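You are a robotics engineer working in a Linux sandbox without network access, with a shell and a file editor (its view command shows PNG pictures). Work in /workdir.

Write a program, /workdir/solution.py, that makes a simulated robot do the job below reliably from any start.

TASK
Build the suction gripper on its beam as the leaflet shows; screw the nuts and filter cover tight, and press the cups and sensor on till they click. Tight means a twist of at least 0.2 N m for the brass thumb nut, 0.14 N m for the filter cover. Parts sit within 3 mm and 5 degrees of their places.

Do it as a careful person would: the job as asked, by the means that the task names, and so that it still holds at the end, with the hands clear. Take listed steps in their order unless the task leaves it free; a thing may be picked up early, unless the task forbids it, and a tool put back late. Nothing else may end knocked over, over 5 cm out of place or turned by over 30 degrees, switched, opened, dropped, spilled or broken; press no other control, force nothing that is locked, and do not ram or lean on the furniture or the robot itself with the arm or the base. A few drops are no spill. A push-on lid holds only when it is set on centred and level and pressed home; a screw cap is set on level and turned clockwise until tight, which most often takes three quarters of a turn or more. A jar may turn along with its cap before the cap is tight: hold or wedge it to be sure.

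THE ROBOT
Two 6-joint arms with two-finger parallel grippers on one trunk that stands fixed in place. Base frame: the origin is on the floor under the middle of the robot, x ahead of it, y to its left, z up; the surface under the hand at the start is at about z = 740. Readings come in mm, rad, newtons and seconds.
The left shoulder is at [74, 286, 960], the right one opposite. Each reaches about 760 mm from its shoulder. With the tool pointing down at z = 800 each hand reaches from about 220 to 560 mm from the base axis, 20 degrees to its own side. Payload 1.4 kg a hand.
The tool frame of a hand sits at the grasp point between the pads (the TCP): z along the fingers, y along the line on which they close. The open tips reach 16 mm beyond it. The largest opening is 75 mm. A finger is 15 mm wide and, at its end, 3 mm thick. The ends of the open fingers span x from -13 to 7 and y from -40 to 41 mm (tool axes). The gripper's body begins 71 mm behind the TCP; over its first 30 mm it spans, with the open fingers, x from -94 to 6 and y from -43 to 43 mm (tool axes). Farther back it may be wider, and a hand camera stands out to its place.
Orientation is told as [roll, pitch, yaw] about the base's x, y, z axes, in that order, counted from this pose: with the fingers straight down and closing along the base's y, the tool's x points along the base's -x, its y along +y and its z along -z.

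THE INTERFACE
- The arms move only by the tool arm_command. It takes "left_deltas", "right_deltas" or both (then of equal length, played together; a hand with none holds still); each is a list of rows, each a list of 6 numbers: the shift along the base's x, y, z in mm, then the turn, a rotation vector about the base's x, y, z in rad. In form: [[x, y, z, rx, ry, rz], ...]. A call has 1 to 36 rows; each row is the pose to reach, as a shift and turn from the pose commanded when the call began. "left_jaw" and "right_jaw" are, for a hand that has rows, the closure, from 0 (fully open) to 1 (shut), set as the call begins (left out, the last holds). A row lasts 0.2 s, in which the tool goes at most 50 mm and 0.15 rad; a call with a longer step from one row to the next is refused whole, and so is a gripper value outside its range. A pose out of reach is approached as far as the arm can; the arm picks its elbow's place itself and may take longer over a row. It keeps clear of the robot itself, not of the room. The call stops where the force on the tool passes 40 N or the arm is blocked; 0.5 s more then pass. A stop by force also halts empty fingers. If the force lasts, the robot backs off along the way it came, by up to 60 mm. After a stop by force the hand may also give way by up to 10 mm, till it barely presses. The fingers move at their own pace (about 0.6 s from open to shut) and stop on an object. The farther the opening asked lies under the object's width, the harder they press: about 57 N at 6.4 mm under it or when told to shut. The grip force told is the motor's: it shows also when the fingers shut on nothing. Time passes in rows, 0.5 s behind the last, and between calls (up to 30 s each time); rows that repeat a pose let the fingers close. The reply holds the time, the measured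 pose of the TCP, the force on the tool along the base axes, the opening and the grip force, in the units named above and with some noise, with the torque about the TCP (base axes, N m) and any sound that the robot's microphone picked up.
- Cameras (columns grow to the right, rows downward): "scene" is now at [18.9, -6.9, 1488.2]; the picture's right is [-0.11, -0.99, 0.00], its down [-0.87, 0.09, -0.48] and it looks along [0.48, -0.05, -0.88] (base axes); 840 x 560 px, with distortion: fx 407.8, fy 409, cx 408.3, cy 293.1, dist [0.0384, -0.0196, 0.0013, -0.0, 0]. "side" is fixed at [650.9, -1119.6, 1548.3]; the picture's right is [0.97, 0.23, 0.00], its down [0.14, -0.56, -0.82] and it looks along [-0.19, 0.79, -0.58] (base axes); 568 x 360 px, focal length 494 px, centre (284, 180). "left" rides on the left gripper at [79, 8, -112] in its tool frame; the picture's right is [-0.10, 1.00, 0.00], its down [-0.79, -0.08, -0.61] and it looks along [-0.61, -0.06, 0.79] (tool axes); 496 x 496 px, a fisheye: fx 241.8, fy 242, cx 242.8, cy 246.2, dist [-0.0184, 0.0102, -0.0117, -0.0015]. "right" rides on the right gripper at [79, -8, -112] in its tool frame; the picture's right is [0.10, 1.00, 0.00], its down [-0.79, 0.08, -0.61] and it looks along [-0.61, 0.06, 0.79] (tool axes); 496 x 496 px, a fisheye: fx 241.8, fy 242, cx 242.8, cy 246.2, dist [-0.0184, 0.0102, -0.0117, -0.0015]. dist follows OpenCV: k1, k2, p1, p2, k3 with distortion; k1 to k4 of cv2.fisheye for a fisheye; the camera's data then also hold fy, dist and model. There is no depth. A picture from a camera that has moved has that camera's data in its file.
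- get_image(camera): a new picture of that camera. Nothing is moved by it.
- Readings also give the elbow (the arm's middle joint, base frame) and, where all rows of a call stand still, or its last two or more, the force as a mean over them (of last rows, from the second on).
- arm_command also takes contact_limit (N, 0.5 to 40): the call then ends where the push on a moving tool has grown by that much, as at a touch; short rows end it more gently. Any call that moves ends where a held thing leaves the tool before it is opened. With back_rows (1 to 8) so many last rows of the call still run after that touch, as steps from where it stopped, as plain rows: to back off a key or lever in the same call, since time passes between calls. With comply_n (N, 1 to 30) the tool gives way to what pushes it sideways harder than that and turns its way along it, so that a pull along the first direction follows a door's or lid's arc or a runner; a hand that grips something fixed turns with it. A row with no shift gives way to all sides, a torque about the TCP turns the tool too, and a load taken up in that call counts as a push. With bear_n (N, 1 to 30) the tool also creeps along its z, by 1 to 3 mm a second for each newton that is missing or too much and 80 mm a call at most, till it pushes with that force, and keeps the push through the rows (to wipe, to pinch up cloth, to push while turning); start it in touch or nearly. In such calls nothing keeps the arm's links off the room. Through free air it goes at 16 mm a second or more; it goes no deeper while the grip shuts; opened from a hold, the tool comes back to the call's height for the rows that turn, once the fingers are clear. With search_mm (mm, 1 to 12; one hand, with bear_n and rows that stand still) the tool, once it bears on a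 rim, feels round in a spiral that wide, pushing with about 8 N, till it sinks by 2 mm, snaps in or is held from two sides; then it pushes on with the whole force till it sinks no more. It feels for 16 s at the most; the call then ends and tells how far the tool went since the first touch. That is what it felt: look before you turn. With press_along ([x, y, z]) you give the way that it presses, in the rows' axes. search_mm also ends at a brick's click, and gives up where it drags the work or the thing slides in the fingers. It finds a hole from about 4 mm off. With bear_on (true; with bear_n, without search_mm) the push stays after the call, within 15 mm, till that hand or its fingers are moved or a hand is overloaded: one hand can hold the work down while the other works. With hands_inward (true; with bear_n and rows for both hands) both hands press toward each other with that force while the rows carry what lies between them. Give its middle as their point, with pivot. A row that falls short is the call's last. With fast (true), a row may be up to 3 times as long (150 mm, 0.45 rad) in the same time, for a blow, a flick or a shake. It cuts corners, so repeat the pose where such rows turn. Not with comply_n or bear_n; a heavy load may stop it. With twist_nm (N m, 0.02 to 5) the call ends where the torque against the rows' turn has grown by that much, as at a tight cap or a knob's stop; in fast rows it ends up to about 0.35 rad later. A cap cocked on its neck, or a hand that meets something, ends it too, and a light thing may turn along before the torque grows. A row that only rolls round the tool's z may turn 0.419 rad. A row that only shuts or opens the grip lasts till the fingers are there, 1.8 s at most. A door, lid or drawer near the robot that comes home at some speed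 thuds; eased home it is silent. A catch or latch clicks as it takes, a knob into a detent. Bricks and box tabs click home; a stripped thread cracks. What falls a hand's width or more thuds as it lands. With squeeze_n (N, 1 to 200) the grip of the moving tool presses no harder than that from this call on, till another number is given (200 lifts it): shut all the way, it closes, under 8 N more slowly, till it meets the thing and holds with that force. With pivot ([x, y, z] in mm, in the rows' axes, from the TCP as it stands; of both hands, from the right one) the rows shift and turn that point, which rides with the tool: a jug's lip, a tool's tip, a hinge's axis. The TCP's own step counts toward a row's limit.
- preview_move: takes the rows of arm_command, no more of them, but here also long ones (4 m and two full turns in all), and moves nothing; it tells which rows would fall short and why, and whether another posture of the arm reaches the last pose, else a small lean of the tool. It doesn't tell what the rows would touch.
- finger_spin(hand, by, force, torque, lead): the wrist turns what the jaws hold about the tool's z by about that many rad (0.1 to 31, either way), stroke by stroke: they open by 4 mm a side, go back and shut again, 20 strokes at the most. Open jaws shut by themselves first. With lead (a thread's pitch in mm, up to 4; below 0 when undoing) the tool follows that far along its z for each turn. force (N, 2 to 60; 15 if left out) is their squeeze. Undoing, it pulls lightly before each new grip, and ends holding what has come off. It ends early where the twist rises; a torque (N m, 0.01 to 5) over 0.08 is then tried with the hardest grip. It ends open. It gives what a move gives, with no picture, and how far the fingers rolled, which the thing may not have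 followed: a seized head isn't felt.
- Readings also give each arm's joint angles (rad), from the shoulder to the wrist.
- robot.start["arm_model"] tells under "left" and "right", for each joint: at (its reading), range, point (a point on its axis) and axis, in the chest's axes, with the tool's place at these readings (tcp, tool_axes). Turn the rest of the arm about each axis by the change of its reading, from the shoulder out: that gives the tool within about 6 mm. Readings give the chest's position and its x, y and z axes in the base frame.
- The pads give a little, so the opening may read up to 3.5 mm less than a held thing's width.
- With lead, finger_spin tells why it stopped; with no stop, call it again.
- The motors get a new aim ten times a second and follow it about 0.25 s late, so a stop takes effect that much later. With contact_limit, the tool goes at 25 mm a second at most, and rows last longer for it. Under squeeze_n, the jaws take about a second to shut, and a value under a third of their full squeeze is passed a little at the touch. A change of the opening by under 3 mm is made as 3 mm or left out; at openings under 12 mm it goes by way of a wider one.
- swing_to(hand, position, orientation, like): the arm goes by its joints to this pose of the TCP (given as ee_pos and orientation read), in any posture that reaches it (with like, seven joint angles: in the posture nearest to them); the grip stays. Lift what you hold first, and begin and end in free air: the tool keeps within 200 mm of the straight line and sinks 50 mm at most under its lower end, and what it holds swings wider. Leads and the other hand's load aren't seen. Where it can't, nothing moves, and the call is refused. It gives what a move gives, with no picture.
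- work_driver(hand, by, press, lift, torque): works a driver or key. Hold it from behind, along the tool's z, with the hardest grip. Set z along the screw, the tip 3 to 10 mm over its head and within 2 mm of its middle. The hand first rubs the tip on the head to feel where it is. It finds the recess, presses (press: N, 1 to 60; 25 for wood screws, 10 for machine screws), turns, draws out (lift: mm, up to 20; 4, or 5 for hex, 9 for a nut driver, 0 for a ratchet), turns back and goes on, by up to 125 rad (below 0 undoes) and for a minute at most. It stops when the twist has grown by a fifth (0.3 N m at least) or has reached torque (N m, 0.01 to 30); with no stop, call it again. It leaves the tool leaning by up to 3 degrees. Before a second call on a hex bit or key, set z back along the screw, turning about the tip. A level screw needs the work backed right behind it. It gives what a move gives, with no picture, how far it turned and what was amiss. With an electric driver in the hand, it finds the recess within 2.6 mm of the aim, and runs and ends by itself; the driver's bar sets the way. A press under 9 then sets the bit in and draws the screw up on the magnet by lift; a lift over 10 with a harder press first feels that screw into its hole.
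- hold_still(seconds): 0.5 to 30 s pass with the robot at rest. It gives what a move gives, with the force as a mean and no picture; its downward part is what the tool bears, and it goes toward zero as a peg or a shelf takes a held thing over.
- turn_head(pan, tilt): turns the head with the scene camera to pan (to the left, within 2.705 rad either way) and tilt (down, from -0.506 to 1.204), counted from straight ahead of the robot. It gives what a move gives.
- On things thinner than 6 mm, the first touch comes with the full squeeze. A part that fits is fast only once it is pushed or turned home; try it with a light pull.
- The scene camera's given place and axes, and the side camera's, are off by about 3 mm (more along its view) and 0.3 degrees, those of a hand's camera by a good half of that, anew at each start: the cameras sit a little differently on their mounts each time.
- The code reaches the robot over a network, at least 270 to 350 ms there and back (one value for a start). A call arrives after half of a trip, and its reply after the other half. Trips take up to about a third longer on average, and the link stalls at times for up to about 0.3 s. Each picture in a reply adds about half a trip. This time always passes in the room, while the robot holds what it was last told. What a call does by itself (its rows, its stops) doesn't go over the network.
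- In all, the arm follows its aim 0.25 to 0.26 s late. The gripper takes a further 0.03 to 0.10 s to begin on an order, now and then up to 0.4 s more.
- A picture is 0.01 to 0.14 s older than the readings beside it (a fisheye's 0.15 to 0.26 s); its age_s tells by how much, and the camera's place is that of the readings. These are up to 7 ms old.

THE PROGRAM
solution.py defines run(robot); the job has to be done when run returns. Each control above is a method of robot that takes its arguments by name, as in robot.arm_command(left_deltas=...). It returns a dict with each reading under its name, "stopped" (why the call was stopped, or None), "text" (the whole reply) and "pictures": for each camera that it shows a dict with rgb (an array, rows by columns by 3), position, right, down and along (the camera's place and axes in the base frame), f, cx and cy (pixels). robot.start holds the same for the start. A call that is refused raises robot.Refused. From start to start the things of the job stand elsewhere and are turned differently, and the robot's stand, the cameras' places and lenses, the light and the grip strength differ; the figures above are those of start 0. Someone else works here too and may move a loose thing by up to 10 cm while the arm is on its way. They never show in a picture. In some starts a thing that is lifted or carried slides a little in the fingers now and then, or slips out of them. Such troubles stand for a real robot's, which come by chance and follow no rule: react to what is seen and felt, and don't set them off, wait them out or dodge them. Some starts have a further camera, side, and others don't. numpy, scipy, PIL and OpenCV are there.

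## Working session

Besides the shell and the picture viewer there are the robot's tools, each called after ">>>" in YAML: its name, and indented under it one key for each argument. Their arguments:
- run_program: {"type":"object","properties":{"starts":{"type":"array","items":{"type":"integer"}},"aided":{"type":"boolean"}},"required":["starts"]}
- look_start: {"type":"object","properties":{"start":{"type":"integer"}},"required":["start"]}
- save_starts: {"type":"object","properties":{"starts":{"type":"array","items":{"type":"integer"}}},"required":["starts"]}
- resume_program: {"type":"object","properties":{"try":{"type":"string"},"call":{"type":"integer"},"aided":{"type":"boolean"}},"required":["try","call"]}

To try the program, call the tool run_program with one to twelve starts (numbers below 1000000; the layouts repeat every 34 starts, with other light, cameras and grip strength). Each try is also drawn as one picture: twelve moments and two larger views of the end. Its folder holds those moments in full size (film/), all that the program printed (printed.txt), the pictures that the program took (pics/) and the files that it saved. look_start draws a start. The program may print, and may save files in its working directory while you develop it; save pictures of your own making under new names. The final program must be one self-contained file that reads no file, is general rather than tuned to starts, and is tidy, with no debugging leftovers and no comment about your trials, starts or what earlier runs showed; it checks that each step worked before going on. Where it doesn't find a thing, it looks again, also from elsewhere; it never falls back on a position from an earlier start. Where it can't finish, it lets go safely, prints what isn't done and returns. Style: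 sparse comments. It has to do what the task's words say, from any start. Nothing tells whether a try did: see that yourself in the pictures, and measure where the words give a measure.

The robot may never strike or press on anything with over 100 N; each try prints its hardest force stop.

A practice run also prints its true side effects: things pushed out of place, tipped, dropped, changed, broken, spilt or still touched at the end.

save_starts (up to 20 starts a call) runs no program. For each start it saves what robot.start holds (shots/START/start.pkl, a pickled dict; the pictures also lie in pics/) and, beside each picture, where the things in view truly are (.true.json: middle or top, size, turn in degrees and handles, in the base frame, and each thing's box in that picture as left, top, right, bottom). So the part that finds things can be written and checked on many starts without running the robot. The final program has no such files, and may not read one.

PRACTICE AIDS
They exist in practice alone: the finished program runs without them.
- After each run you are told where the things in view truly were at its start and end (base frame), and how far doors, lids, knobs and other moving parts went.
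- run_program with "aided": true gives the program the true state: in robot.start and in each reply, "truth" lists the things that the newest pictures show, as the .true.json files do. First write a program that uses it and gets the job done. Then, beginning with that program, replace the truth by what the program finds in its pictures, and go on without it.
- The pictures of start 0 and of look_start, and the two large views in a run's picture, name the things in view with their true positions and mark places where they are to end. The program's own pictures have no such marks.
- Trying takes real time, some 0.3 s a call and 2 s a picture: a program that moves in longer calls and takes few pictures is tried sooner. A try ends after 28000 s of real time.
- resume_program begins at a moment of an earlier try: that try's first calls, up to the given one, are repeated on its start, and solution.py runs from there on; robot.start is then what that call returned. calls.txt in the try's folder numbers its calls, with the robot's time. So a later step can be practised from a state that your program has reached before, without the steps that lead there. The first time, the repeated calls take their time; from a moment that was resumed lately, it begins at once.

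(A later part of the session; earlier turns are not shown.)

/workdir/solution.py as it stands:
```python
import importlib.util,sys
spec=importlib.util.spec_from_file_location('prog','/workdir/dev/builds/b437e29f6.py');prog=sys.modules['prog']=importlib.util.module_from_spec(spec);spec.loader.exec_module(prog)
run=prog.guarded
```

```bash
cd /workdir; ls; wc -l src/*; cat build.py; df -h . | tail -1
```

```text
build.py
dev
exp
pics
runs
shots
solution.py
src
src_bak_0615
src_bak_0830
src_bak_0845
src_bak_1020
start0
tmp
   190 src/00_geom.py
   416 src/10_vision.py
   117 src/20_models.py
   457 src/30_arm.py
   311 src/40_world.py
   540 src/50_plan.py
   941 src/60_job.py
  2972 total
"""build.py            -> dev/prog.py only
   build.py dev [RESUME] -> solution.py that loads src + hook (development only)
   build.py FILE       -> the same with FILE appended
   build.py final      -> self-contained solution.py"""
import glob,sys,hashlib,re
src=''.join(open(f).read() for f in sorted(glob.glob('/workdir/src/*.py')))
mode=sys.argv[1] if len(sys.argv)>1 else None
full=src+open('/workdir/dev/hook.py').read()+(open(mode).read() if mode not in(None,'final','dev') else '')
if len(sys.argv)>2: full+=f'\nRESUME={sys.argv[2]!r}\n'
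open('/workdir/dev/prog.py','w').write(full)
if mode=='final':
    out=''.join(l for l in src.splitlines(True) if not re.match(r'\s*(note|snap|checkpoint|probe_note)\(|\s*robot = tap\(|\s*job = restored\(|\s*C0 = ',l))
    compile(out,'solution.py','exec');open('/workdir/solution.py','w').write(out)
elif mode:
    f='/workdir/dev/builds/b%s.py'%hashlib.md5(full.encode()).hexdigest()[:8];open(f,'w').write(full)
    open('/workdir/solution.py','w').write(f'''import importlib.util,sys
spec=importlib.util.spec_from_file_location('prog',{f!r});prog=sys.modules['prog']=importlib.util.module_from_spec(spec);spec.loader.exec_module(prog)
run=prog.guarded
''')
/dev/vda        252G   31G   51G  38% /
```

```bash
cd /workdir; cat src/60_job.py | sed -n 1,520p
```

```text
# ---------------------------------------------------------------- the job

SQUEEZE = {"cross arm": 200, "nut": 30, "filter": 15, "cover": 25, "sensor": 45}
CUP_HOLD = 20.5     # opening that holds a cup without closing its bore
HOVER = 6.0         # height over its pin at which a cup is lined up
PATIENCE = 1200     # seconds that may pass without a part being made fast
# Height over the seat on top of the pin, the drop that tells it has entered, and the push, turns and draw to feel with.
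Feel = namedtuple("Feel", "rise drop force angles draw")
FEEL = {
    "cross arm": Feel(STUD_TOP - BEAM_TOP, 5.0, 3, (0.2, -0.2, 0.1, 0), 2.5),
    "nut": Feel(12.5, 3.0, 3, (0.2, -0.15, 0.2, 0), 3.5),
    "cup": Feel(NIPPLE_TOP - NIPPLE_FOOT, 2.6, 0, (), 0),
    "filter": Feel(FILTER_PIN - FILTER_SEAT, 2.5, 3, (0.15, -0.15, 0), 2.0),
    "cover": Feel(FILTER_SEAT - COVER_SEAT, -1.5, 3, (0.2, -0.2, 0), 1.0),
    "sensor": Feel(SENSOR_PIN - BEAM_TOP, 3.0, 3, (0.07, -0.07, 0.04, 0), 2.0),
}
# How far a hole may be from where it is seen, and how far off it still takes its pin: along and across the heading.
CAPTURE = {"cup": ((1.0, 0.35), (1.0, 0.45)), "sensor": ((1.3, 0.5), (1.3, 0.7))}
LOOSE_HEIGHT = {"cross arm": 2, "nut": 9, "cup": 6.5, "filter": 2.5, "cover": 9, "sensor": 4.5}   # when just set on
TIGHT = {"nut": 0.2, "cover": 0.14}
SNAPPING = ("cup", "sensor")
# Where the left hand looks from: x and y from the beam, z, heading in rad and lean in degrees.
STATIONS = [(-150, 170, 960, -0.2, 5), (-190, 310, 940, 0, -8), (-190, 80, 940, -0.3, -8), (-50, 170, 900, -0.9, 25),
            (-40, 170, 900, 0.6, 25), (10, 310, 920, 0, 12), (0, 90, 910, -0.4, 15)]


class Search:
    """Where a hole may lie from where it is seen, along and across the hand's heading; each miss narrows it."""

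    STEP = 0.125
    OFFSETS = np.stack(np.meshgrid(np.arange(-5, 5.1, STEP), np.arange(-3, 3.1, STEP), indexing="ij"), -1)

    def __init__(self, middle, spread, reach):
        self.odds, self.reach = (1 + norm((self.OFFSETS - middle) / spread, axis=-1)**2 / 4)**-3, reach

    def aim(self):
        return self.OFFSETS[lowest_index(-gaussian_filter(self.odds, 0.7 * np.array(self.reach) / self.STEP))]

    def miss(self, offset, side):
        """Notes a miss, and on which side along the heading the hole was felt to be, if on any."""
        self.odds *= 1 - 0.8 * np.exp(-norm((self.OFFSETS - offset) / self.reach, axis=-1)**4)
        self.odds *= 1 + 0.85 * side * np.tanh((self.OFFSETS[..., 0] - offset[0]) / 0.5 - side)


class Job:
    def __init__(self, robot):
        self.robot, self.arms, self.world = robot, [Arm(robot, name) for name in SIDE], None
        self.unparked, self.active = list(self.arms), None
        self.held = self.hold = self.hold_doubt = self.range_doubt = self.handle = None
        self.bias, self.sought, self.last_seen, self.attempt = {}, 0, None, None

    # ---- moving

    def park(self, arm):
        target = tool_pose(PARK * [1, -SIDE[arm.name], 1], 0, 0.1)
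        if self.world is None:
            arm.glide(target)
        else:
            self.fly(arm, target)
        self.unparked.remove(arm)

    def travel(self, arm, target, opening=None):
        for other in [other for other in self.unparked if other is not arm]:
            self.park(other)
        self.unparked, self.active = [arm], arm
        self.fly(arm, target, opening)

    def approach(self, arm, point, heading, lean):
        """Notes what is being tried, so that another way is preferred if it fails."""
        self.attempt = arm, (point, heading, lean)

    def fly(self, arm, target, opening=None):
        """Lifts the hand, swings it over whatever lies between and lowers it to the target."""
        start, centre, relief = arm.tool, shoulder(arm.name), Relief(self.world)
        cloud = hand_cloud(arm.name, round(max(arm.opening, opening or 0)))
        if self.held:
            load = apply(self.hold, self.held.shape.edges(UP)[0])
            cloud = np.vstack([cloud, load - 0.15 * np.outer(norm(load - GRIP, axis=1), start[2, :3])])     # it may droop
        a, b = (bearing(T[:3, 3] - centre) for T in (start, target))
        A, B, step = turned(start, -a, centre), turned(target, -b, centre), gap(start, target)
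        turn = yaw_of(B) - yaw_of(A)
        shares = np.linspace(0, 1, int(max(norm(step[:3]) / 25, norm(step[3:]) / 0.1, abs(turn) / 0.1)) + 2)
        path = np.array([self.reachable(arm, turned(blend(A, B, t, turn), a + t * (b - a), centre), cloud) for t in shares])
        need = maximum_filter1d(path[:, 2, 3] + 16 - relief.headroom(path, cloud), 5)
        need = np.minimum(np.maximum.accumulate(need), np.maximum.accumulate(need[::-1])[::-1])
        path = [self.reachable(arm, raised(T, max(z - T[2, 3], 0)), cloud) for T, z in zip(path, need)]
        if path[0][2, 3] > start[2, 3] + 8:
            arm.glide(raised(start, min(25, path[0][2, 3] - start[2, 3])), path[0], speed=110, free=False)
            if arm.tool[2, 3] < path[0][2, 3] - 10:
                arm.glide(raised(path[0], 12), speed=60)
        if path[-1][2, 3] > target[2, 3] + 8:
            arm.glide(*path[1:], opening=opening)
            arm.glide(target, speed=110)
        else:
            arm.glide(*path[1:-1], target, opening=opening)

    def reachable(self, arm, T, cloud):
        """The pose, moved off the wall and toward or from the shoulder as far as it has to be."""
        T = shifted(T, [0, min(self.world.wall - 12 - apply(T, cloud)[:, 1].max(), 0), 0])
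        way = unit((T[:3, 3] - shoulder(arm.name)) * [1, 1, 0])
        shifts = np.arange(0, 150, 3).repeat(2) * np.tile([-1, 1], 50)
        poses = shifted(np.tile(T, (len(shifts), 1, 1)), np.outer(shifts, way))
        return poses[np.minimum(arm.slack(poses), 0.12).argmax()]

    def rise(self, arm, height):
        cloud, floor = hand_cloud(arm.name, round(arm.opening)), arm.tool[2, 3]
        for again in (False, True):
            start = arm.tool
            arm.glide(raised(start, height / 2), self.reachable(arm, raised(start, height), cloud), speed=60, free=again)
            if height <= 15 or arm.tool[2, 3] > floor + 0.5 * height:
                return
        raise Trouble(f"the {arm.name} hand is held down")

    # ---- looking

    def follow(self):
        if self.held:
            self.held.T = self.active.tool @ self.hold

    def look(self, arm):
        view = arm.picture()
        view.balance(self.world.beam.p)
        self.follow()
        C0 = view.C
        marks = self.world.marks
        view.score = arm.calibrate(view, marks, self.world.bodies(*marks) + [self.held] * bool(self.held))
        note('look', arm.name, view.score, deg(gap(C0, view.C)))
        self.follow()
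        return view

    def find_beam(self):
        score, beam = find_beam(View(self.robot.start["pictures"]["scene"]))
        for pan in (0.0, -0.3, 0.3):
            if score > 0.45:
                break
            for arm in list(self.unparked):
                self.park(arm)
            self.robot.turn_head(pan=pan, tilt=1.0)
            score, beam = find_beam(View(self.robot.get_image(camera="scene")["pictures"]["scene"]))
        note('beam', score, beam and beam.p)
        if score < 0.35:
            raise Trouble("the beam was not found")
        return beam

    def survey(self, shift=0.0):
        """Pictures of the whole table from both hands."""
        views, beam = [], self.world.beam.p
        for arm in sorted(self.arms, key=lambda arm: arm not in self.unparked):
            side = -SIDE[arm.name]
            for x, y, z, heading, lean in STATIONS:
                poses = [tool_pose((beam[0] + x, beam[1] + side * y, z), side * (heading + shift), rad(more))
                         for more in range(lean, 50, 3)]
                self.travel(arm, next((T for T in poses if arm.slack(T) > 0.3), max(poses, key=arm.slack)), 75)
                view = self.look(arm)
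                snap('survey', view, [self.world.beam])
                view = view if view.score else self.look(arm)
                if view.score:
                    views.append(view)
        if len(views) < 4:
            raise Trouble("the hands' cameras do not find the beam")
        return views

    def begin(self):
        beam = self.find_beam()
        for arm in self.arms:
            score, seat = arm.seat_camera(View(self.robot.start["pictures"][arm.name]))
            note('seat', arm.name, score)
            arm.seat = seat if score > 0.35 else arm.seat
        if self.arms[0] in self.unparked:
            self.park(self.arms[0])
        self.world = World(beam)
        views = self.survey()
        self.world.map_table(views)
        self.world.search(views)

    def inspect(self, point):
        """Close pictures of a place from three sides."""
        relief, views = Relief(self.world), []
        point = np.r_[point[:2], TABLE + 125]
        tables = [(rate(arm, relief, point, HEADINGS, [75]) + 0.5 * (arm is not self.active), arm) for arm in self.arms]
        costs, arm = min(tables, key=lambda table: table[0].min())
        while not np.isfinite(costs.min()) and point[0] > 200:
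            point = point - [25, 0, 0]
            costs = rate(arm, relief, point, HEADINGS, [75])
        costs = costs + 2 * lean_cost(LEANS + rad(18))
        for _ in range(3):
            i, k = lowest_index(costs)
            if np.isfinite(costs[i, k]):
                self.travel(arm, grasp_pose(point, HEADINGS[i], LEANS[k]), 75)
                views.append(self.look(arm))
                snap('inspect', views[-1], self.world.loose + self.world.fitted, self.world.bodies())
            costs = costs + 10 * np.exp(-(wrap(HEADINGS - HEADINGS[i]) / rad(40))**2)[:, None]
        return views

    def find_missing(self, kind):
        """Looks for lost parts: where one was last seen, then all over the table."""
        def lost():
            return sum(map(self.world.missing, NEEDED))

        def lacking():
            return lost() > self.sought or not any(part.kind == kind for part in self.world.loose)

        if lacking() and self.last_seen is not None:
            self.look_closer(self.inspect(self.last_seen))
        for shift in (0.3, -0.3):
            if lacking():
                self.world.search(self.survey(shift))
            for spot in self.world.suspects()[:2]:
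                if lacking():
                    self.look_closer(self.inspect(spot))
        for part in [part for part in self.world.loose if not part.inspected and (part.score < 0.35 or not part.upright)]:
            views, part.inspected = self.inspect(part.centre), True
            self.world.loose.remove(part)
            if not any(norm(found.centre - part.centre) < 30 for found in self.look_closer(views)):
                self.world.loose += [part] * bool(self.world.missing(part.kind))
        self.sought, self.last_seen = lost(), None

    def look_closer(self, views):
        found = self.world.search(views)
        for part in found:
            part.inspected = True
        return found

    def fit_loose(self, arm, view, part):
        """The best fit of a loose part at or near its place."""
        S = np.diag([part.doubt, part.doubt, 0.1] + [1e-4 if part.upright else 0.03] * 2
                    + [1e-4 if part.upright and part.kind in ROUND else 0.03 * part.doubt])**2
        S[:3, :3] += arm.doubt_at(view, part.centre)
        others = self.world.around(part) + [self.held] * bool(self.held)
        fit = view.fit([part], others, S, (6, 4, 3, 2, 2), part.centre)
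        S[:2, :2] += 25 * np.eye(2)
        starts = [(slide * part.T[:3, 1], 0.55) for slide in (SLIDES if part.kind == "cross arm" else [0])]
        for shift, needed in starts + [(9 * rz(angle)[:, 0], 0.3) for angle in HEADINGS[::8]]:
            if fit.score < needed:
                wide = view.fit([part], others, S, (14, 10, 6, 4, 3, 2, 2), part.centre, np.r_[shift, 0, 0, 0])
                fit = wide if wide.score > fit.score + 0.12 else fit
        note('  refit', part.kind, fit.score, int(fit.count), deg(fit.x), part.centre)
        snap('refit', view, [part.moved(fit.D)], others)
        return fit

    def refit(self, arm, view, part):
        """Fits a loose part anew in a view, or gives it up as lost."""
        fit = self.fit_loose(arm, view, part)
        if self.world.absent(view, part, fit) or (fit.score < 0.2 and fit.count > 40 and not part.inspected):
            self.lose(part)
        if fit.score > 0.25 and fit.count > 15:
            part.T, part.doubt = fit.D @ part.T, min(part.doubt, 0.8)
        if self.turn_over(view, part, fit):
            raise Moved(f"the {part.kind} lies the other way up")

    def turn_over(self, view, part, fit):
        """Takes a part to lie end for end if that suits the view far better. Returns whether it does."""
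        if part.kind == "sensor" and fit.score > 0.25 and seam(view, part) < -0.04:
            part.T = part.flipped.T
            return True
        if fit.score > 0.5 or part.kind in ("cross arm", "filter", "sensor"):
            return False
        other = part.flipped
        spread = [2, 2, 1.5] + [0.02 if part.upright else 0.1] * 3
        flip = view.fit([other], self.world.around(part), spread, (6, 4, 3, 2, 2), other.centre)
        note('  flipped?', flip.score, int(flip.count))
        if flip.score < max(fit.score + 0.2, 0.5) or flip.count < 40:
            return False
        part.T = flip.D @ other.T
        return True

    def lose(self, part):
        self.world.loose.remove(part)
        self.last_seen = part.centre
        raise Moved(f"the {part.kind} is not where it was")

    def sight(self, arm, seat=None):
        """Measures how the held part sits in the fingers, and where a cup's pin is. Returns the view."""
        view, part = self.look(arm), self.held
        others, R, across = self.world.around(part), np.kron(np.eye(2), arm.tool[:3, :3]), arm.tool[:3, 1]
        slips = np.array([np.r_[0.7 * UP, 0, 0, 0], np.r_[0.3 * across, 0, 0, 0], np.r_[0, 0, 0, 0.012 * across]])
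        S = R @ self.hold_doubt @ R.T + slips.T @ slips + np.diag([0.08] * 3 + [0.003] * 3)**2
        # A cup's size in the picture tells its range poorly, and shows it too far when seen from the side.
        ray = np.r_[unit(part.centre - view.eye), 0, 0, 0] * (part.kind == "cup")
        blur, too_far = self.range_doubt**2 * np.outer(ray, ray), ray * np.interp(-ray[2], [0.36, 0.54, 0.7], [3.3, 2.2, 0.3])
        seen = [Body(IN_HAND[part.kind], part.T)]
        fit = view.fit(seen, others, S + blur, (5, 3, 3, 2), part.centre)
        note('  held', part.kind, fit.score, int(fit.count), deg(fit.x), arm.opening, 'range', ray @ (fit.x - too_far), ray[2])
        wanted = (0.72, 0.6) if part.kind == "cup" else (0.55, 0.3)
        for turns, needed in zip(((0, -0.15, 0.15), (-0.8, -0.45, 0.45, 0.8)), wanted):
            if fit.score < (needed if fit.count > 80 or part.kind != "cross arm" else 0.2):
                wide = S + np.diag([1.5] * 3 + [0.02] * 3)**2 + (slips.T * [20, 1, (95 * turns[-1])**2]) @ slips
                starts = [np.r_[0, 0, dz, turn * across] for dz in (0, -4, 4) for turn in turns]
                slid = max((view.fit(seen, others, wide + blur, (10, 7, 5, 3, 3, 2), part.centre, x) for x in starts),
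                           key=lambda f: f.score)
                note('  slid?', slid.score, int(slid.count), deg(slid.x))
                better = slid.score > max(fit.score + 0.12, 0.43 + 0.15 * turns[-1])
                if better and slid.score * slid.count > fit.score * fit.count:
                    fit, S = slid, wide
        snap('held', view, [part.moved(fit.D)], others)
        if not arm.holding and (arm.opening < 4 or self.world.absent(view, part, fit)):
            self.held, self.last_seen = None, part.centre if arm.slip is None else arm.slip
            raise Moved(f"the {part.kind} is not in the fingers")
        part.score = fit.score
        if fit.score > 0.25:
            W = np.linalg.inv(S + blur)
            part.T = twist(S @ W @ (fit.x - too_far), part.centre) @ part.T
            S = S - S @ (W - W @ np.linalg.solve(fit.info + W, W)) @ S
        flipped = self.turn_over(view, part, fit)
        self.hold, self.hold_doubt, arm.slip = inv(arm.tool) @ part.T, R.T @ S @ R, None
        if flipped:
            raise Moved(f"the {part.kind} is held the other way up")
        if seat is not None and fit.score < 0.15 and fit.count > 40:
            raise Moved(f"the {part.kind} has shifted in the fingers")
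        if seat is not None and seat.kind == "cup":
            pin, ray = Body(PIN, pose(None, seat.home[:3, 3])), unit(seat.home[:3, 3] - view.eye)
            pin_fit = max((view.fit([pin], [part], [1.0] * 3 + [1e-4] * 3, (4, 3, 3), start=np.r_[side * across, 0, 0, 0])
                           for side in (0, -1.5, 1.5)), key=lambda f: f.score)
            note('  pin', pin_fit.score, int(pin_fit.count), pin_fit.x[:3] @ rz(yaw_of(arm.tool)))
            if pin_fit.score > 0.55 and pin_fit.count > 8:
                seat.T = shifted(seat.home, pin_fit.x[:3] - ray * (ray @ pin_fit.x[:3]))
        return view

    def touch(self, arm, error):
        """Corrects the hold from a touch that shows the held part to be so much higher than it was thought."""
        up = np.r_[arm.tool[2, :3], 0, 0, 0]
        gain = self.hold_doubt @ up / (up @ self.hold_doubt @ up + 0.5**2)
        self.hold = twist(gain * error, apply(self.hold, self.held.shape.centre)) @ self.hold
        self.hold_doubt, self.range_doubt = self.hold_doubt - np.outer(gain, up @ self.hold_doubt), 7.0

    def measure(self, arm, seat):
        """Fits a part that was set on its seat. Returns its height over the seat, or None where it isn't there."""
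        view, others = self.look(arm), self.world.around(seat)
        spread = [0.6, 0.6, 3, 0.04, 0.04, 1e-4 if seat.kind in ROUND else 0.03]
        if seat.kind == "cross arm":
            spread[3:5] = 0.02, 0.02
        starts = [np.r_[0, 0, dz, 0, 0, 0] for dz in (0, -3, 3)]
        fit = max((view.fit([seat], others, spread, (5, 3, 2, 2), start=x) for x in starts), key=lambda f: f.score)
        snap('measure', view, [seat.moved(fit.D)], others)
        note('  measure', seat.kind, fit.score, int(fit.count), deg(gap(seat.home, fit.D @ seat.T)))
        if self.world.absent(view, seat, fit) or (fit.score < 0.25 and fit.count > 40):
            return None
        seat.T = fit.D @ seat.T if fit.score > 0.25 else seat.T
        return seat.p[2] - seat.home[2, 3]

    # ---- handling

    def review(self, arm, part):
        """Looks at a part that the hand is about to touch, and at its neighbours."""
        view = self.look(arm)
        self.refit(arm, view, part)
        for gone in self.world.recheck(view, part.centre, part):
            self.last_seen = gone.centre
            raise Moved("a part nearby has been moved")

    def pick(self, move):
        part, arm, handle = move.part, move.hold.arm, move.hold.handle

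        def grasp():
            point, headings = closings(part, handle)
            heading = headings[abs(wrap(headings - move.heading)).argmin()]
            return grasp_pose(point, heading, move.lean, handle.reach, handle.roll)

        def in_sight(height):
            eye = (raised(grasp(), height) @ arm.mount)[:3, 3]
            return np.mean(cast([part] + self.world.around(part), eye, unit(inner - eye))[2] == 0)

        inner = apply(part.T, part.shape.centre + 0.7 * (part.shape.hull - part.shape.centre))
        heights = [h for h in (45, 65, 85, 105) if h == 45 or arm.slack(raised(grasp(), h)) > 0.06]
        over = max(heights, key=lambda h: min(in_sight(h), 0.75))
        cloud = hand_cloud(arm.name, round(move.hold.opening))
        self.approach(arm, move.hold.point, move.heading, move.lean)
        self.travel(arm, self.reachable(arm, raised(grasp(), over), cloud), move.hold.opening)
        for height in (13, 0):
            before = part.centre
            self.review(arm, part)
            if norm(part.centre - before) > 4 and Relief(self.world, [part]).clearance(grasp()[None], cloud)[0] < 1.5:
                raise Moved(f"no room for the fingers at the {part.kind}")
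            lead = [raised(grasp(), min(over - 5, 40))] if norm(part.centre - before) > 3 and height else []
            arm.glide(*lead, raised(grasp(), height), speed=80 if height else 50, free=height > 0)
        # The tips may meet the table before the hand is thought to be down.
        if all(arm.settle(raised(grasp(), lift), (1.0, 1.0, 0.8, 0.02), handle.reach) > 4 for lift in (0, 5, 9)):
            raise Trouble(f"the hand does not get to the {part.kind}")
        note('at grasp', deg(gap(grasp(), arm.tool)))
        if handle.axis == ASKEW:
            arm.shut()
            taken = 6 < arm.opening < 33
        elif part.kind == "cup":
            arm.cradle(CUP_HOLD)
            taken = arm.reply[arm.name + "_grip_force"] <= 25
        else:
            arm.grip(0, 6, squeeze_n=SQUEEZE[part.kind])
            taken = handle.width - 4.5 < arm.opening < handle.width + 3
        note('closed', arm.opening, arm.reply[arm.name + '_grip_force'], true_of(part))
        if not taken:
            arm.grip(move.hold.opening)
            part.doubt = 4.0
            raise Trouble(f"the fingers did not take the {part.kind}")
        self.world.loose.remove(part)
        self.held, self.handle, self.hold = part, handle, self.squared(part, handle, inv(arm.tool) @ part.T)
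        self.hold_doubt, self.range_doubt, arm.slip = np.diag([1.4, 0.8, 1.2, 0.02, 0.025, 0.02])**2, 3.0, None

    @staticmethod
    def squared(part, handle, hold):
        """A part's pose in the tool's axes once the fingers have centred it and turned it square."""
        R, point = hold[:3, :3], apply(hold, handle.point)
        if handle.axis is None:
            R = expm(-np.arcsin(R[1, 2]) * unit(np.cross(R[:, 2], [0, 1, 0]))) @ R
            R = R @ rz(np.arctan2(-R[1, 0], R[1, 1])) if part.kind in ROUND else R
        elif handle.axis != ASKEW:
            across = R[:, handle.axis] * np.sign(R[1, handle.axis])
            R = expm(np.cross(across, [0, 1, 0])) @ R
        return pose(R, point * [1, 0, 1] - R @ handle.point)

    def release(self, arm, opening):
        arm.relax()
        self.follow()
        self.held = None
        arm.grip(opening, 4)

    def put(self, move):
        arm, part = move.hold.arm, self.held

        def goal(height):
            T = grasp_pose(np.r_[move.spot, TABLE], move.end_heading, move.end_lean, self.handle.reach)
            lowest = min(apply(T @ self.hold, part.shape.hull)[:, 2].min(), apply(T, hand_cloud(arm.name, 30))[:, 2].min() - 1)
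            return raised(T, TABLE + height - lowest)

        self.approach(arm, move.spot, move.end_heading, move.end_lean)
        self.travel(arm, goal(20))
        self.sight(arm)
        arm.glide(goal(2.5), speed=50)
        arm.settle(goal(2), (3, 3, 1, 0.05), GRIP, 3)
        arm.send(arm.dip_commands(apply(arm.tool, GRIP), 3))
        note('put', apply(arm.tool @ self.hold, part.shape.hull)[:, 2].min(), arm.force)
        self.release(arm, move.hold.opening)
        R = part.T[:3, :3]
        if part.kind in ROUND and abs(R[2, 2]) < 0.7:
            R = rz(bearing(R[:, 2])) @ ry(rad(84 if part.kind == "cup" else 90))
        else:
            k = abs(R[2]).argmax()
            axis = np.cross(R[:, k] * np.sign(R[2, k]), UP)
            R = expm(unit(axis) * np.arcsin(norm(axis))) @ R
        swing = 0.6 * (R - part.T[:3, :3]) @ part.shape.centre
        part = self.world.resting(part.kind, R, (part.centre + swing)[:2])
        part.doubt = 3.0
        self.world.loose.append(part)
        self.rise(arm, 40)
        self.refit(arm, self.look(arm), part)
        part.doubt, part.inspected = 2.5, not part.upright

    def rake(self, move):
        """Pulls a far part nearer with the held cross arm, and sets that down again."""
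        arm, part, way = move.hold.arm, move.raked, rz(move.end_heading)[:, 0]

        def over(height, ahead):
            return self.goal(move._replace(seat=astride(part, move.end_heading)), height, (ahead, 0))

        self.approach(arm, over(0, 0)[:3, 3], move.end_heading, move.end_lean)
        for beyond in (2.5, 5, 0, 3) if part.kind == "nut" else (1, 4, -2, 2):
            self.travel(arm, self.reachable(arm, over(55, beyond), hand_cloud(arm.name, 22)))
            arm.glide(over(32, beyond), speed=50)
            for height in (17, 12):
                self.refit(arm, self.sight(arm), part)
                arm.glide(over(height, beyond), speed=50)
            arm.settle(over(12, beyond), (1.2, 1.5, 2, 0.03), self.hold[:3, 3], 4)
            arm.glide(over(0, beyond), speed=30, free=False)
            arm.settle(over(0, beyond), (2, 2, 1.5, 0.03), self.hold[:3, 3], 1)
            note('rake', beyond, (self.foot - astride(part, move.end_heading).p) @ rz(move.end_heading), arm.force, true_of(part))
            before, landed = part.T, self.foot[2] < astride(part, move.end_heading).p[2] + 2.2
            if landed:
                for ahead in np.linspace(beyond, (move.spot - part.centre[:2]) @ way[:2], 4)[1:]:
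                    arm.glide(over(0, ahead), speed=35, free=False)
                part.T = shifted(part.T, (self.foot - part.centre) * [1, 1, 0] + 3 * way)
                note('raked', self.foot, part.centre, true_of(part))
            part.doubt, part.score, part.inspected = 4.0, 0.0, False
            self.rise(arm, 32)
            view = self.sight(arm)
            if landed and not self.world.absent(view, part, self.fit_loose(arm, view, part)):
                break
            part.T = before
        self.refit(arm, view, part)
        self.recover()

    def shove(self, move):
        """Pushes a part along with the shut fingers, after which it has to be found anew."""
        arm, part = move.arm, move.part
        clear, near = (shifted(move.start, -back * move.start[:3, 2]) for back in (60, 22))
        self.world.shoved.append((part.centre, unit(move.stroke)))
        self.travel(arm, clear, 14)
        arm.shut()
        for target in (near, move.start):
            self.look(arm)
            arm.glide(target, speed=40, free=target is near)
        arm.settle(move.start, (1.5, 1.5, 1.5, 0.03), PINCH, 3)
        note('shove from', deg(gap(move.start, arm.tool)), arm.force, true_of(part))
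        self.world.loose.remove(part)
        self.last_seen = part.centre + move.stroke
        arm.glide(shifted(move.start, move.stroke), speed=25, free=False)
        note('shove to', deg(gap(shifted(move.start, move.stroke), arm.tool)), arm.force)
        arm.glide(move.start, clear, speed=50, free=False)

    def drag(self, move):
        """Draws a part along under the shut fingertips, after which it has to be found anew."""
        arm, part = move.arm, move.part
        before, cloud = part.centre, hand_cloud(arm.name, 0)
        self.world.shoved.append((part.centre, unit(move.stroke)))

        def above(height):
            return shifted(move.start, (part.centre - before) * [1, 1, 0] + height * UP)

        self.travel(arm, self.reachable(arm, above(35), cloud), 50)
        self.refit(arm, self.look(arm), part)
        if norm(part.centre - before) > 6:
            raise Moved(f"the {part.kind} lies elsewhere")
        arm.glide(self.reachable(arm, above(16), cloud), speed=50, opening=14)
        arm.shut()
        self.look(arm)
        arm.glide(above(4), speed=40, free=False)
        arm.settle(above(3), (2, 2, 2.5, 0.04), PINCH, 3)
        note('drag from', deg(gap(above(0), arm.tool)), arm.force, true_of(part))
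        self.world.loose.remove(part)
        self.last_seen = part.centre + move.stroke
```

```bash
cd /workdir; sed -n 520,941p src/60_job.py
```

```text
        self.last_seen = part.centre + move.stroke
        arm.send(arm.dip_commands(apply(arm.tool, PINCH), 9))
        start, tip = arm.tool, apply(arm.tool, PINCH)
        commands = arm.commands_for(arm.route([shifted(start, move.stroke)], 35))[0]
        arm.send(arm.bearing_down(commands + commands[-1:] * 2, tip, 5))
        note('drag', deg(gap(above(0), start)), deg(gap(shifted(start, move.stroke), arm.tool)), arm.force)
        arm.relax()
        self.rise(arm, 25)

    def goal(self, move, height, offset=(0, 0)):
        """The tool's pose that has the held part over its seat, offset along and across the heading."""
        seat, grip = move.seat, inv(self.hold)
        if seat.kind in ROUND:
            S = pose(rz(move.end_heading - yaw_of(grip)), seat.p)
        else:
            ways = [seat.T @ pose(rz(turn)) for turn in (0, np.pi)]
            S = min(ways, key=lambda S: abs(wrap(yaw_of(S @ grip) - move.end_heading)))
        return shifted(S @ grip, rz(move.end_heading) @ [*offset, height])

    @property
    def foot(self):
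        return apply(self.active.tool, self.hold[:3, 3])

    def standing(self, move):
        """The held part's foot from its seat: along the heading, across it and up."""
        return (self.foot - move.seat.p) @ rz(move.end_heading)

    @staticmethod
    def check_lean(move, target, limit):
        """Gives up a hold that has slid far, or so that the arm would have to be stretched out."""
        slid = heading_and_lean(target)[1] - move.end_lean
        if abs(slid) > limit or (slid < -rad(2.5) and move.hold.arm.reading_for(target)[2] < 0.55):
            raise Moved(f"the {move.part.kind} has turned in the fingers")

    def tap(self, move, offset):
        """Lowers a cup on its pin by the shoulder alone. Returns None if it went on, else what the miss tells."""
        arm, top = move.hold.arm, FEEL["cup"].rise - 0.4
        slant = arm.slant(self.foot)
        for _ in range(4):
            hover = self.goal(move, top + HOVER, offset + HOVER * slant)
            self.check_lean(move, hover, rad(11))
            if tilt_of(self.held.T) > rad(3.5):
                arm.glide(raised(hover, 2), speed=40)
            arm.settle(hover, (0.45, 0.18, 2.0, 0.035), self.hold[:3, 3], 4, slant)
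            self.sight(arm, move.seat)
            *over, height = self.standing(move)
            tried = over - slant * (height - top)
            if (abs(tried - offset) < (0.65, 0.27)).all():
                break
        note('hover', offset, tried, self.standing(move), np.degrees(self.held.T[:3, 2] @ rz(move.end_heading))[:2], true_of(self.held))
        heights, axis = [], self.held.T[:3, 2]
        for depth, limit in ((height - top + 5.5, 4.3), (5.0, 5.6)):
            arm.send(arm.dip_commands(self.foot, depth))
            self.sight(arm, move.seat)
            stand, ray = self.standing(move), (self.foot - (arm.tool @ arm.mount)[:3, 3]) @ rz(move.end_heading)
            level = stand[2] - stand[0] * ray[2] / ray[0]      # errors of range cancel in this
            tipped = (self.held.T[:3, 2] - axis) @ rz(move.end_heading)[:, 0]
            note('TAP', offset, tried, stand, level, np.degrees(self.held.T[:3, 2] @ rz(move.end_heading))[:2], true_of(self.held))
            if level < limit and (tilt_of(self.held.T) > rad(10) or self.held.score < 0.45):
                raise Moved("the cup has slid off its pin")
            if level < limit and norm(stand[:2]) < 3:
                return None
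            heights.append(stand[2])
            if level > 6.8 and (stand[2] < top + 1.2 or abs(tipped) > rad(3)):
                break
        if min(heights) > top + 3.5 and np.ptp(heights) < 1.5 < len(heights) and arm.force[2] > 3:
            raise Trouble("the hand does not get down to the pin")
        side, error = -np.sign(tipped) * (abs(tipped) > rad(3)), top + 3 * abs(tipped) - stand[2]
        if -(4.2 if np.ptp(heights) < 1.2 else 2.5) < error < 2.5 and (level > 6.5 or abs(stand[0]) > 2) and side * error >= 0:
            self.touch(arm, error)
            tried = tried + (self.standing(move) - stand)[:2]
            note('touched', tried)
        self.lift_off(move)
        return tried, side

    def lift_off(self, move):
        arm = move.hold.arm
        for _ in range(3):
            short = FEEL[move.seat.kind].rise + HOVER - 1.5 - self.standing(move)[2]
            if short > 1:
                arm.send(arm.dip_commands(self.foot, -short))
        arm.relax()

    def twirl(self, move, offset):
        """Works the held part onto its pin, drawing it across it. Returns None if it went on, else what the miss tells."""
        arm, kind, feel = move.hold.arm, move.seat.kind, FEEL[move.seat.kind]

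        def sunk(height):
            self.sight(arm, move.seat)
            stand, tilt = self.standing(move), tilt_of(self.held.T)
            note('twirl', kind, stand, np.degrees(tilt), arm.force @ rz(move.end_heading), arm.opening, true_of(self.held))
            return stand[2] < height and norm(stand[:2] / (6.0, 3.2)) < 1 and tilt < 0.12

        self.check_lean(move, self.goal(move, 0), rad(14))
        start = offset + [feel.draw / 2 + 0.5, 0]
        arm.glide(self.goal(move, feel.rise + 3.2, start), speed=40)
        for again in (True, False):
            arm.settle(self.goal(move, feel.rise + 1.8, start), (0.6, 0.35, 0.8, 0.02), self.hold[:3, 3], 5)
            if again:
                self.sight(arm)
        over = self.standing(move)
        note('hover', offset, over, np.degrees(self.held.T[:3, 2] @ rz(move.end_heading))[:2], true_of(self.held))
        arm.twirl(self.goal(move, feel.rise, start), self.foot, 2.3, feel.force, feel.angles, feel.draw)
        note('read', self.standing(move))
        if not sunk(feel.rise - feel.drop):
            tried = (over + self.standing(move))[:2] / 2
            self.rise(arm, max(feel.rise + 4 - self.standing(move)[2], 4))
            return (offset + tried) / 2, 0
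        if kind in ("cross arm", "filter", "sensor"):
            self.lower(move)
            if not sunk(LOOSE_HEIGHT[kind] + 1):
                raise Trouble(f"the {kind} does not go down its pin")
        return None

    def lower(self, move):
        """Pushes the held part down its pin, and works it to and fro where it catches."""
        arm, kind = move.hold.arm, move.seat.kind
        if kind == "cross arm":
            arm.push([self.goal(move, 9)], self.foot, 4)
        for sway, forces in ((0, (4, 7)), (3, (4, 7)), (5, (7, 12))):
            if sway:
                height, ways = self.standing(move)[2] + 1, np.array([(1, 0), (-1, 0), (0, 0), (0, 0.6), (0, -0.6), (0, 0)])
                arm.push([self.goal(move, height, sway * way) for way in ways], self.foot, 2)
            for force in forces:
                arm.push([self.goal(move, 0)], self.foot, force)
                note('push', sway, self.standing(move), arm.force @ rz(move.end_heading))
            if self.standing(move)[2] < LOOSE_HEIGHT[kind]:
                return

    def insert(self, move):
        """Feels the held part onto its pin and lets it go there."""
        arm, seat, kind = move.hold.arm, move.seat, move.seat.kind
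        seat.T, snaps, clear = seat.home, arm.snaps, 29 if kind == "cover" else FEEL[kind].rise
        self.approach(arm, seat.p, move.end_heading, move.end_lean)
        self.travel(arm, self.goal(move, clear + 14))
        self.check_base(self.sight(arm, seat), seat)
        if kind in ("cover", "cup"):
            arm.glide(self.goal(move, clear + (HOVER if kind == "cup" else 4.5), (0.8, 0)), speed=40)
            self.sight(arm, seat)
        if kind == "cover":
            arm.settle(self.goal(move, clear + 3), (0.8, 0.8, 1.5, 0.02), self.hold[:3, 3])
        bias = self.bias.setdefault((arm.name, kind), np.array([1.0 if kind == "sensor" else 0.2, 0]))
        offset = self.bias.get((arm.name, seat), bias)
        search = Search(offset, *CAPTURE.get(kind, ((2.0, 0.8), (2.0, 1.3))))
        for _ in range(14 if kind == "cup" else 10):
            missed = self.tap(move, offset) if kind == "cup" else self.twirl(move, offset)
            if missed is None:
                break
            search.miss(*missed)
            offset = search.aim()
            self.bias[arm.name, seat] = (bias + offset) / 2 + [0.3 * missed[1], 0]
        else:
            del self.bias[arm.name, seat]
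            raise Trouble(f"the {kind} does not find its pin")
        bias += 0.3 * (offset - bias)
        seat.clicked = kind == "sensor" and (arm.snaps > snaps or arm.snap_down(self.foot, rz(move.end_heading)[:, 0]))
        self.release(arm, self.handle.width + 12)
        proud = {"nut": 6, "cover": 6, "cup": 1.5, "sensor": 1.5 * (not seat.clicked)}.get(kind, 0)
        seat.T, seat.filled = raised(seat.home, proud), True
        self.rise(arm, 32)
        height = self.measure(arm, seat)
        if height is None or height > LOOSE_HEIGHT[kind] or tilt_of(seat.T) > (0.06 if kind == "cross arm" else 0.2):
            self.examine(seat)
        if seat.clicked or kind in ("cross arm", "filter"):
            seat.T, seat.fast = seat.home, True

    def check_base(self, view, seat):
        """Makes sure that what a nut or the cover is to hold down is still there."""
        for base in self.world.fitted if seat.kind in TIGHT and view.score else ():
            if norm(base.p[:2] - seat.p[:2]) < 5 and not base.tries:
                fit = view.fit([base], self.world.around(base) + [self.held], [1, 1, 1, 0.01, 0.01, 0.03], (4, 3, 2))
                note('  base', base.kind, fit.score, int(fit.count), deg(fit.x))
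                if fit.score < 0.2 and fit.count > 40:
                    base.fast, base.tries = False, 1
                    raise Moved(f"the {base.kind} is in doubt")

    def examine(self, seat):
        """Looks at a doubtful part from all sides, and counts it loose or lost unless it sits on its seat."""
        views, others, tried = self.inspect(seat.p), self.world.around(seat), []
        for height in (0, 4, 8, FEEL[seat.kind].rise):
            part = Part(seat.kind, raised(seat.home, height))
            spread = [1.0, 1.0, 2.0, 0.05, 0.05, 1e-4 if seat.kind in ROUND else 0.04]
            locate(views, part, others, spread, (5, 3, 2))
            tried.append((locate(views, part, others, spread, (3, 2)), part))
        score, part = max(tried, key=lambda t: t[0])
        off = gap(seat.home, part.T)
        note('examine', seat.kind, score, deg(off))
        seated = off[2] < LOOSE_HEIGHT[seat.kind] and norm(off[:2]) < 2.5 and tilt_of(part.T) < 0.22
        if score > 0.35 and seated and seat.tries < 7:
            seat.T = part.T
            return
        seat.filled, seat.clicked, seat.tries, seat.T, self.last_seen = False, False, 0, seat.home, seat.p
        if score > 0.35:
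            part.inspected = True
            self.world.loose.append(part)
        else:
            self.look_closer(views)
        raise Trouble(f"the {seat.kind} does not sit on its seat")

    def confirm(self, seat):
        self.examine(seat)
        seat.T, seat.fast = seat.home, True

    def screw(self, seat):
        handle = HANDLES[seat.kind][0]
        opening, home = handle.width + 13, seat.home[:3, 3]
        arm, lean, first, last = Planner(self.world, self.arms).sweep(seat, opening)
        sweep, middle, feed = first - last, (first + last) / 2, (1.0 if seat.kind == "nut" else 1.6) / (2 * np.pi)
        note('screw', seat.kind, arm.name, np.degrees([lean, first, last]))

        def at(heading):
            return grasp_pose(home + UP * (height + handle.point[2]), heading, lean)

        def turn(to, opening, wait, force=0.0, **options):
            heading = middle + wrap(yaw_of(arm.tool) - middle)
            reply = arm.stroke(at(heading), home, to - heading, opening, wait, force, **options)
            return reply["stopped"], wrap(yaw_of(arm.tool) - middle) + middle - heading

        def measured():
            arm.grip(opening, 3)
            found = self.measure(arm, seat)
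            if found is None:
                self.rise(arm, 35)
                self.examine(seat)
            return np.clip(seat.p[2] - home[2], 0, 9)

        height, budget = np.clip(seat.p[2] - home[2], 0, 9), 12 * 2 * np.pi
        self.approach(arm, home, middle, lean)
        self.travel(arm, raised(at(first), 35), opening)
        height = measured()
        arm.glide(at(first), speed=50)
        arm.settle(at(first), point=GRIP)
        unseen = 0.0
        while budget > 0:
            stopped, angle = turn(last, 0, 5, 3 * (height > 4.5), squeeze_n=20, twist_nm=0.15)
            note('stroke', np.degrees(angle), (apply(arm.tool, GRIP) - home) @ rz(middle), arm.force, arm.twist_about(home), arm.opening, height)
            budget, unseen, height = budget - sweep, unseen - angle, max(height + feed * angle, 0)
            if stopped or unseen > (2.5 if height > 4.5 else 7):
                arm.relax()
                height, unseen = measured(), 0.0
            if stopped and height > 2.5:
                turn(middle, opening, 1)
                turn(first, 0, 5, squeeze_n=20)
            elif stopped:
                turn(min(middle + rad(25), first), opening, 1)
                arm.settle(at(yaw_of(arm.tool)), (0.7, 0.7, 1, 0.03), GRIP)
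                seat.fast = self.tighten(arm, home, 1.5 * TIGHT[seat.kind] + 0.13 + 0.15 * np.sin(abs(lean)))
                arm.relax()
                if seat.fast:
                    break
            turn(first, opening, 3)
        arm.grip(opening, 3)
        self.rise(arm, 32)
        height = self.measure(arm, seat)
        seat.fast = seat.fast and height is not None and height < 2.5
        if not seat.fast:
            self.examine(seat)
            raise Trouble(f"the {seat.kind} is not tight")
        seat.T = seat.home

    @staticmethod
    def tighten(arm, centre, torque):
        """Turns in small steps with the hardest grip. Returns whether the torque was reached."""
        arm.grip(0, 6, squeeze_n=200)
        start, twists = arm.tool, [0]
        for angle in rad(np.arange(4, 49, 4)):
            reply = arm.send(arm.commands_for([turned(start, -angle, centre)])[0] * 4)
            twists.append(arm.twist_about(centre))
            note('  tighten', np.degrees([angle, yaw_of(arm.tool) - yaw_of(start)]), twists[-1], arm.force, arm.opening)
            if reply["stopped"] or np.mean(twists[-2:]) > torque or twists[-1] > torque + 0.1:
                return not reply["stopped"]
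        return False

    def press(self, seat):
        """Presses a part home with the shut fingers; a cup that leans away from them is held by its rim the next time."""
        top = seat.shape.hull[:, 2].max()
        arm, heading, lean = Planner(self.world, self.arms).stance(seat.home[:3, 3] + UP * top, seat)
        by_rim = seat.kind == "cup" and seat.tries % 2 == 1
        note('press', seat.kind, arm.name, np.degrees([heading, lean]), by_rim)
        ahead, seat.tries = (0.5, 0, -1, 0, 2)[seat.tries % 5], seat.tries + 1

        def above(height):
            point = np.r_[(seat.home[:2, 3] + seat.p[:2]) / 2, seat.p[2] + top + height] + rz(heading)[:, 0] * ahead
            return grasp_pose(point, heading, lean, TIP)

        if seat.tries > 1:
            self.approach(arm, seat.p, heading, lean)
        self.travel(arm, above(18), 36 if by_rim else 14)
        if by_rim:
            arm.grip(36, 4, squeeze_n=200)
        else:
            arm.shut()
        self.look(arm)
        arm.glide(above(3), speed=40)
        arm.settle(above(2), (0.8, 0.6, 1, 0.03), TIP)
        note('above', (apply(arm.tool, TIP) - seat.home[:3, 3]) @ rz(heading), seat.p[2] - seat.home[2, 3])
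        arm.send(arm.dip_commands(apply(arm.tool, TIP), 4 if by_rim else 6))
        if by_rim:
            arm.relax()
            arm.shut()
        note('touch', (apply(arm.tool, TIP) - seat.home[:3, 3]) @ rz(heading), arm.opening)
        if by_rim and arm.opening < 12:
            arm.grip(36, 4, squeeze_n=200)
            raise Trouble("the fingers did not take the cup's rim")
        outward = unit((seat.p - seat.parent.p) * [1, 1, 0]) if seat.kind == "cup" else rz(heading)[:, 0]
        try:
            seat.clicked = arm.snap_down(apply(arm.tool, TIP), outward * (not by_rim))
        finally:
            if by_rim:
                arm.grip(40, 4, squeeze_n=200)
        self.rise(arm, 20 + max(above(0)[2, 3] - arm.tool[2, 3] - 6, 0))
        arm.grip(50, 3)
        seat.T = seat.home
        height = self.measure(arm, seat)
        note('pressed', seat.clicked, height, true_of(seat))
        if not seat.clicked or height is None:
            self.examine(seat)
        if not seat.clicked:
            raise Trouble(f"the {seat.kind} did not click")
        seat.T, seat.fast = seat.home, True

    # ---- the whole

    def step(self, kind):
        """Does the next thing toward fitting all parts of a kind."""
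        unfinished = [seat for seat in self.world.fitted if not seat.fast]
        if not unfinished:
            self.find_missing(kind)
        for part in self.world.loose:
            if not unfinished or part.centre[2] > TABLE + BEAM_TOP:
                move = Planner(self.world, self.arms).freeing(part)
                if move.part:
                    return self.carry_out(move)
        for seat in unfinished:
            if seat.kind in SNAPPING and not seat.clicked:
                return self.press(seat)
            return self.screw(seat) if seat.kind in TIGHT else self.confirm(seat)
        parts = [part for part in self.world.loose if part.kind == kind]
        if not parts:
            raise Trouble(f"no {kind} was found")
        move = Planner(self.world, self.arms).next_move(kind)
        if move.part is None:
            self.lose(parts[0])
        return self.carry_out(move)

    def carry_out(self, move):
        note('=====', describe(move))
        if not isinstance(move, Move):
            return (self.shove if isinstance(move, Shove) else self.drag)(move)
        self.pick(move)
        return (self.rake if move.raked else self.insert if move.seat else self.put)(move)

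    def recover(self):
        """Lifts the hand clear and sets down what it still holds."""
        arm = self.active
        arm.unsettle(0.08)
        if platform_gap(apply(arm.tool, hand_cloud(arm.name, round(arm.opening)))).min() < 12:
            arm.send([arm.reading_for(shifted(arm.tool, [15, 0, 25]))] * 4)
        arm.relax()
        height = np.clip(900 - arm.tool[2, 3], 2, 30)
        try:
            self.rise(arm, height)
        except Trouble:
            self.last_seen, self.held = arm.tool[:3, 3], None
            arm.grip(min(arm.opening + 12, 75))
            self.rise(arm, height)
        if self.held:
            self.sight(arm)
            move = Planner(self.world, self.arms).unloading(arm, self.held, self.handle)
            if move.part is None:
                raise Trouble(f"no place for the {self.held.kind}")
            note('===== unload', describe(move))
            self.put(move)

    def build(self):
        self.begin()
        progress, shaken = {}, False
        while shaken or not all(seat.fast for seat in self.world.seats):
            now, self.attempt = max(arm.reply["t"] for arm in self.arms), None
            kind = next((seat.kind for seat in self.world.seats if not seat.fast), "sensor")
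            stage = progress.setdefault(sum(seat.fast for seat in self.world.seats), [])
            stage.append(now)
            checkpoint(self, shaken)
            if now - stage[0] > PATIENCE or len(stage) > 80:
                raise Trouble(f"the {kind} takes too many tries")
            try:
                if shaken:
                    self.recover()
                else:
                    self.step(kind)
                shaken = False
            except Exception as trouble:
                note('TROUBLE', repr(trouble), '' if isinstance(trouble, Trouble) else 'CRASH ' + traceback.format_exc())
                shaken = True
                if self.attempt and not isinstance(trouble, Moved):
                    self.attempt[0].failures.append(self.attempt[1])

    def withdraw(self):
        """Lets go of anything held, low over the table, and takes the hands away."""
        for _ in range(3):
            try:
                if self.held:
                    self.recover()
                for arm in list(self.unparked):
                    self.park(arm)
                return
            except Exception:
                continue


def run(robot):
    robot = tap(robot)
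    job = Job(robot)
    job = restored(job)
    try:
        job.build()
    except Exception as trouble:
        note('STOP', traceback.format_exc())
        print("Stopped:", trouble)
    job.withdraw()
    left = [seat.kind for seat in job.world.seats if not seat.fast] if job.world else list(NEEDED)
    print("Not done: " + ", ".join(left) if left else "The suction gripper is built.")
```

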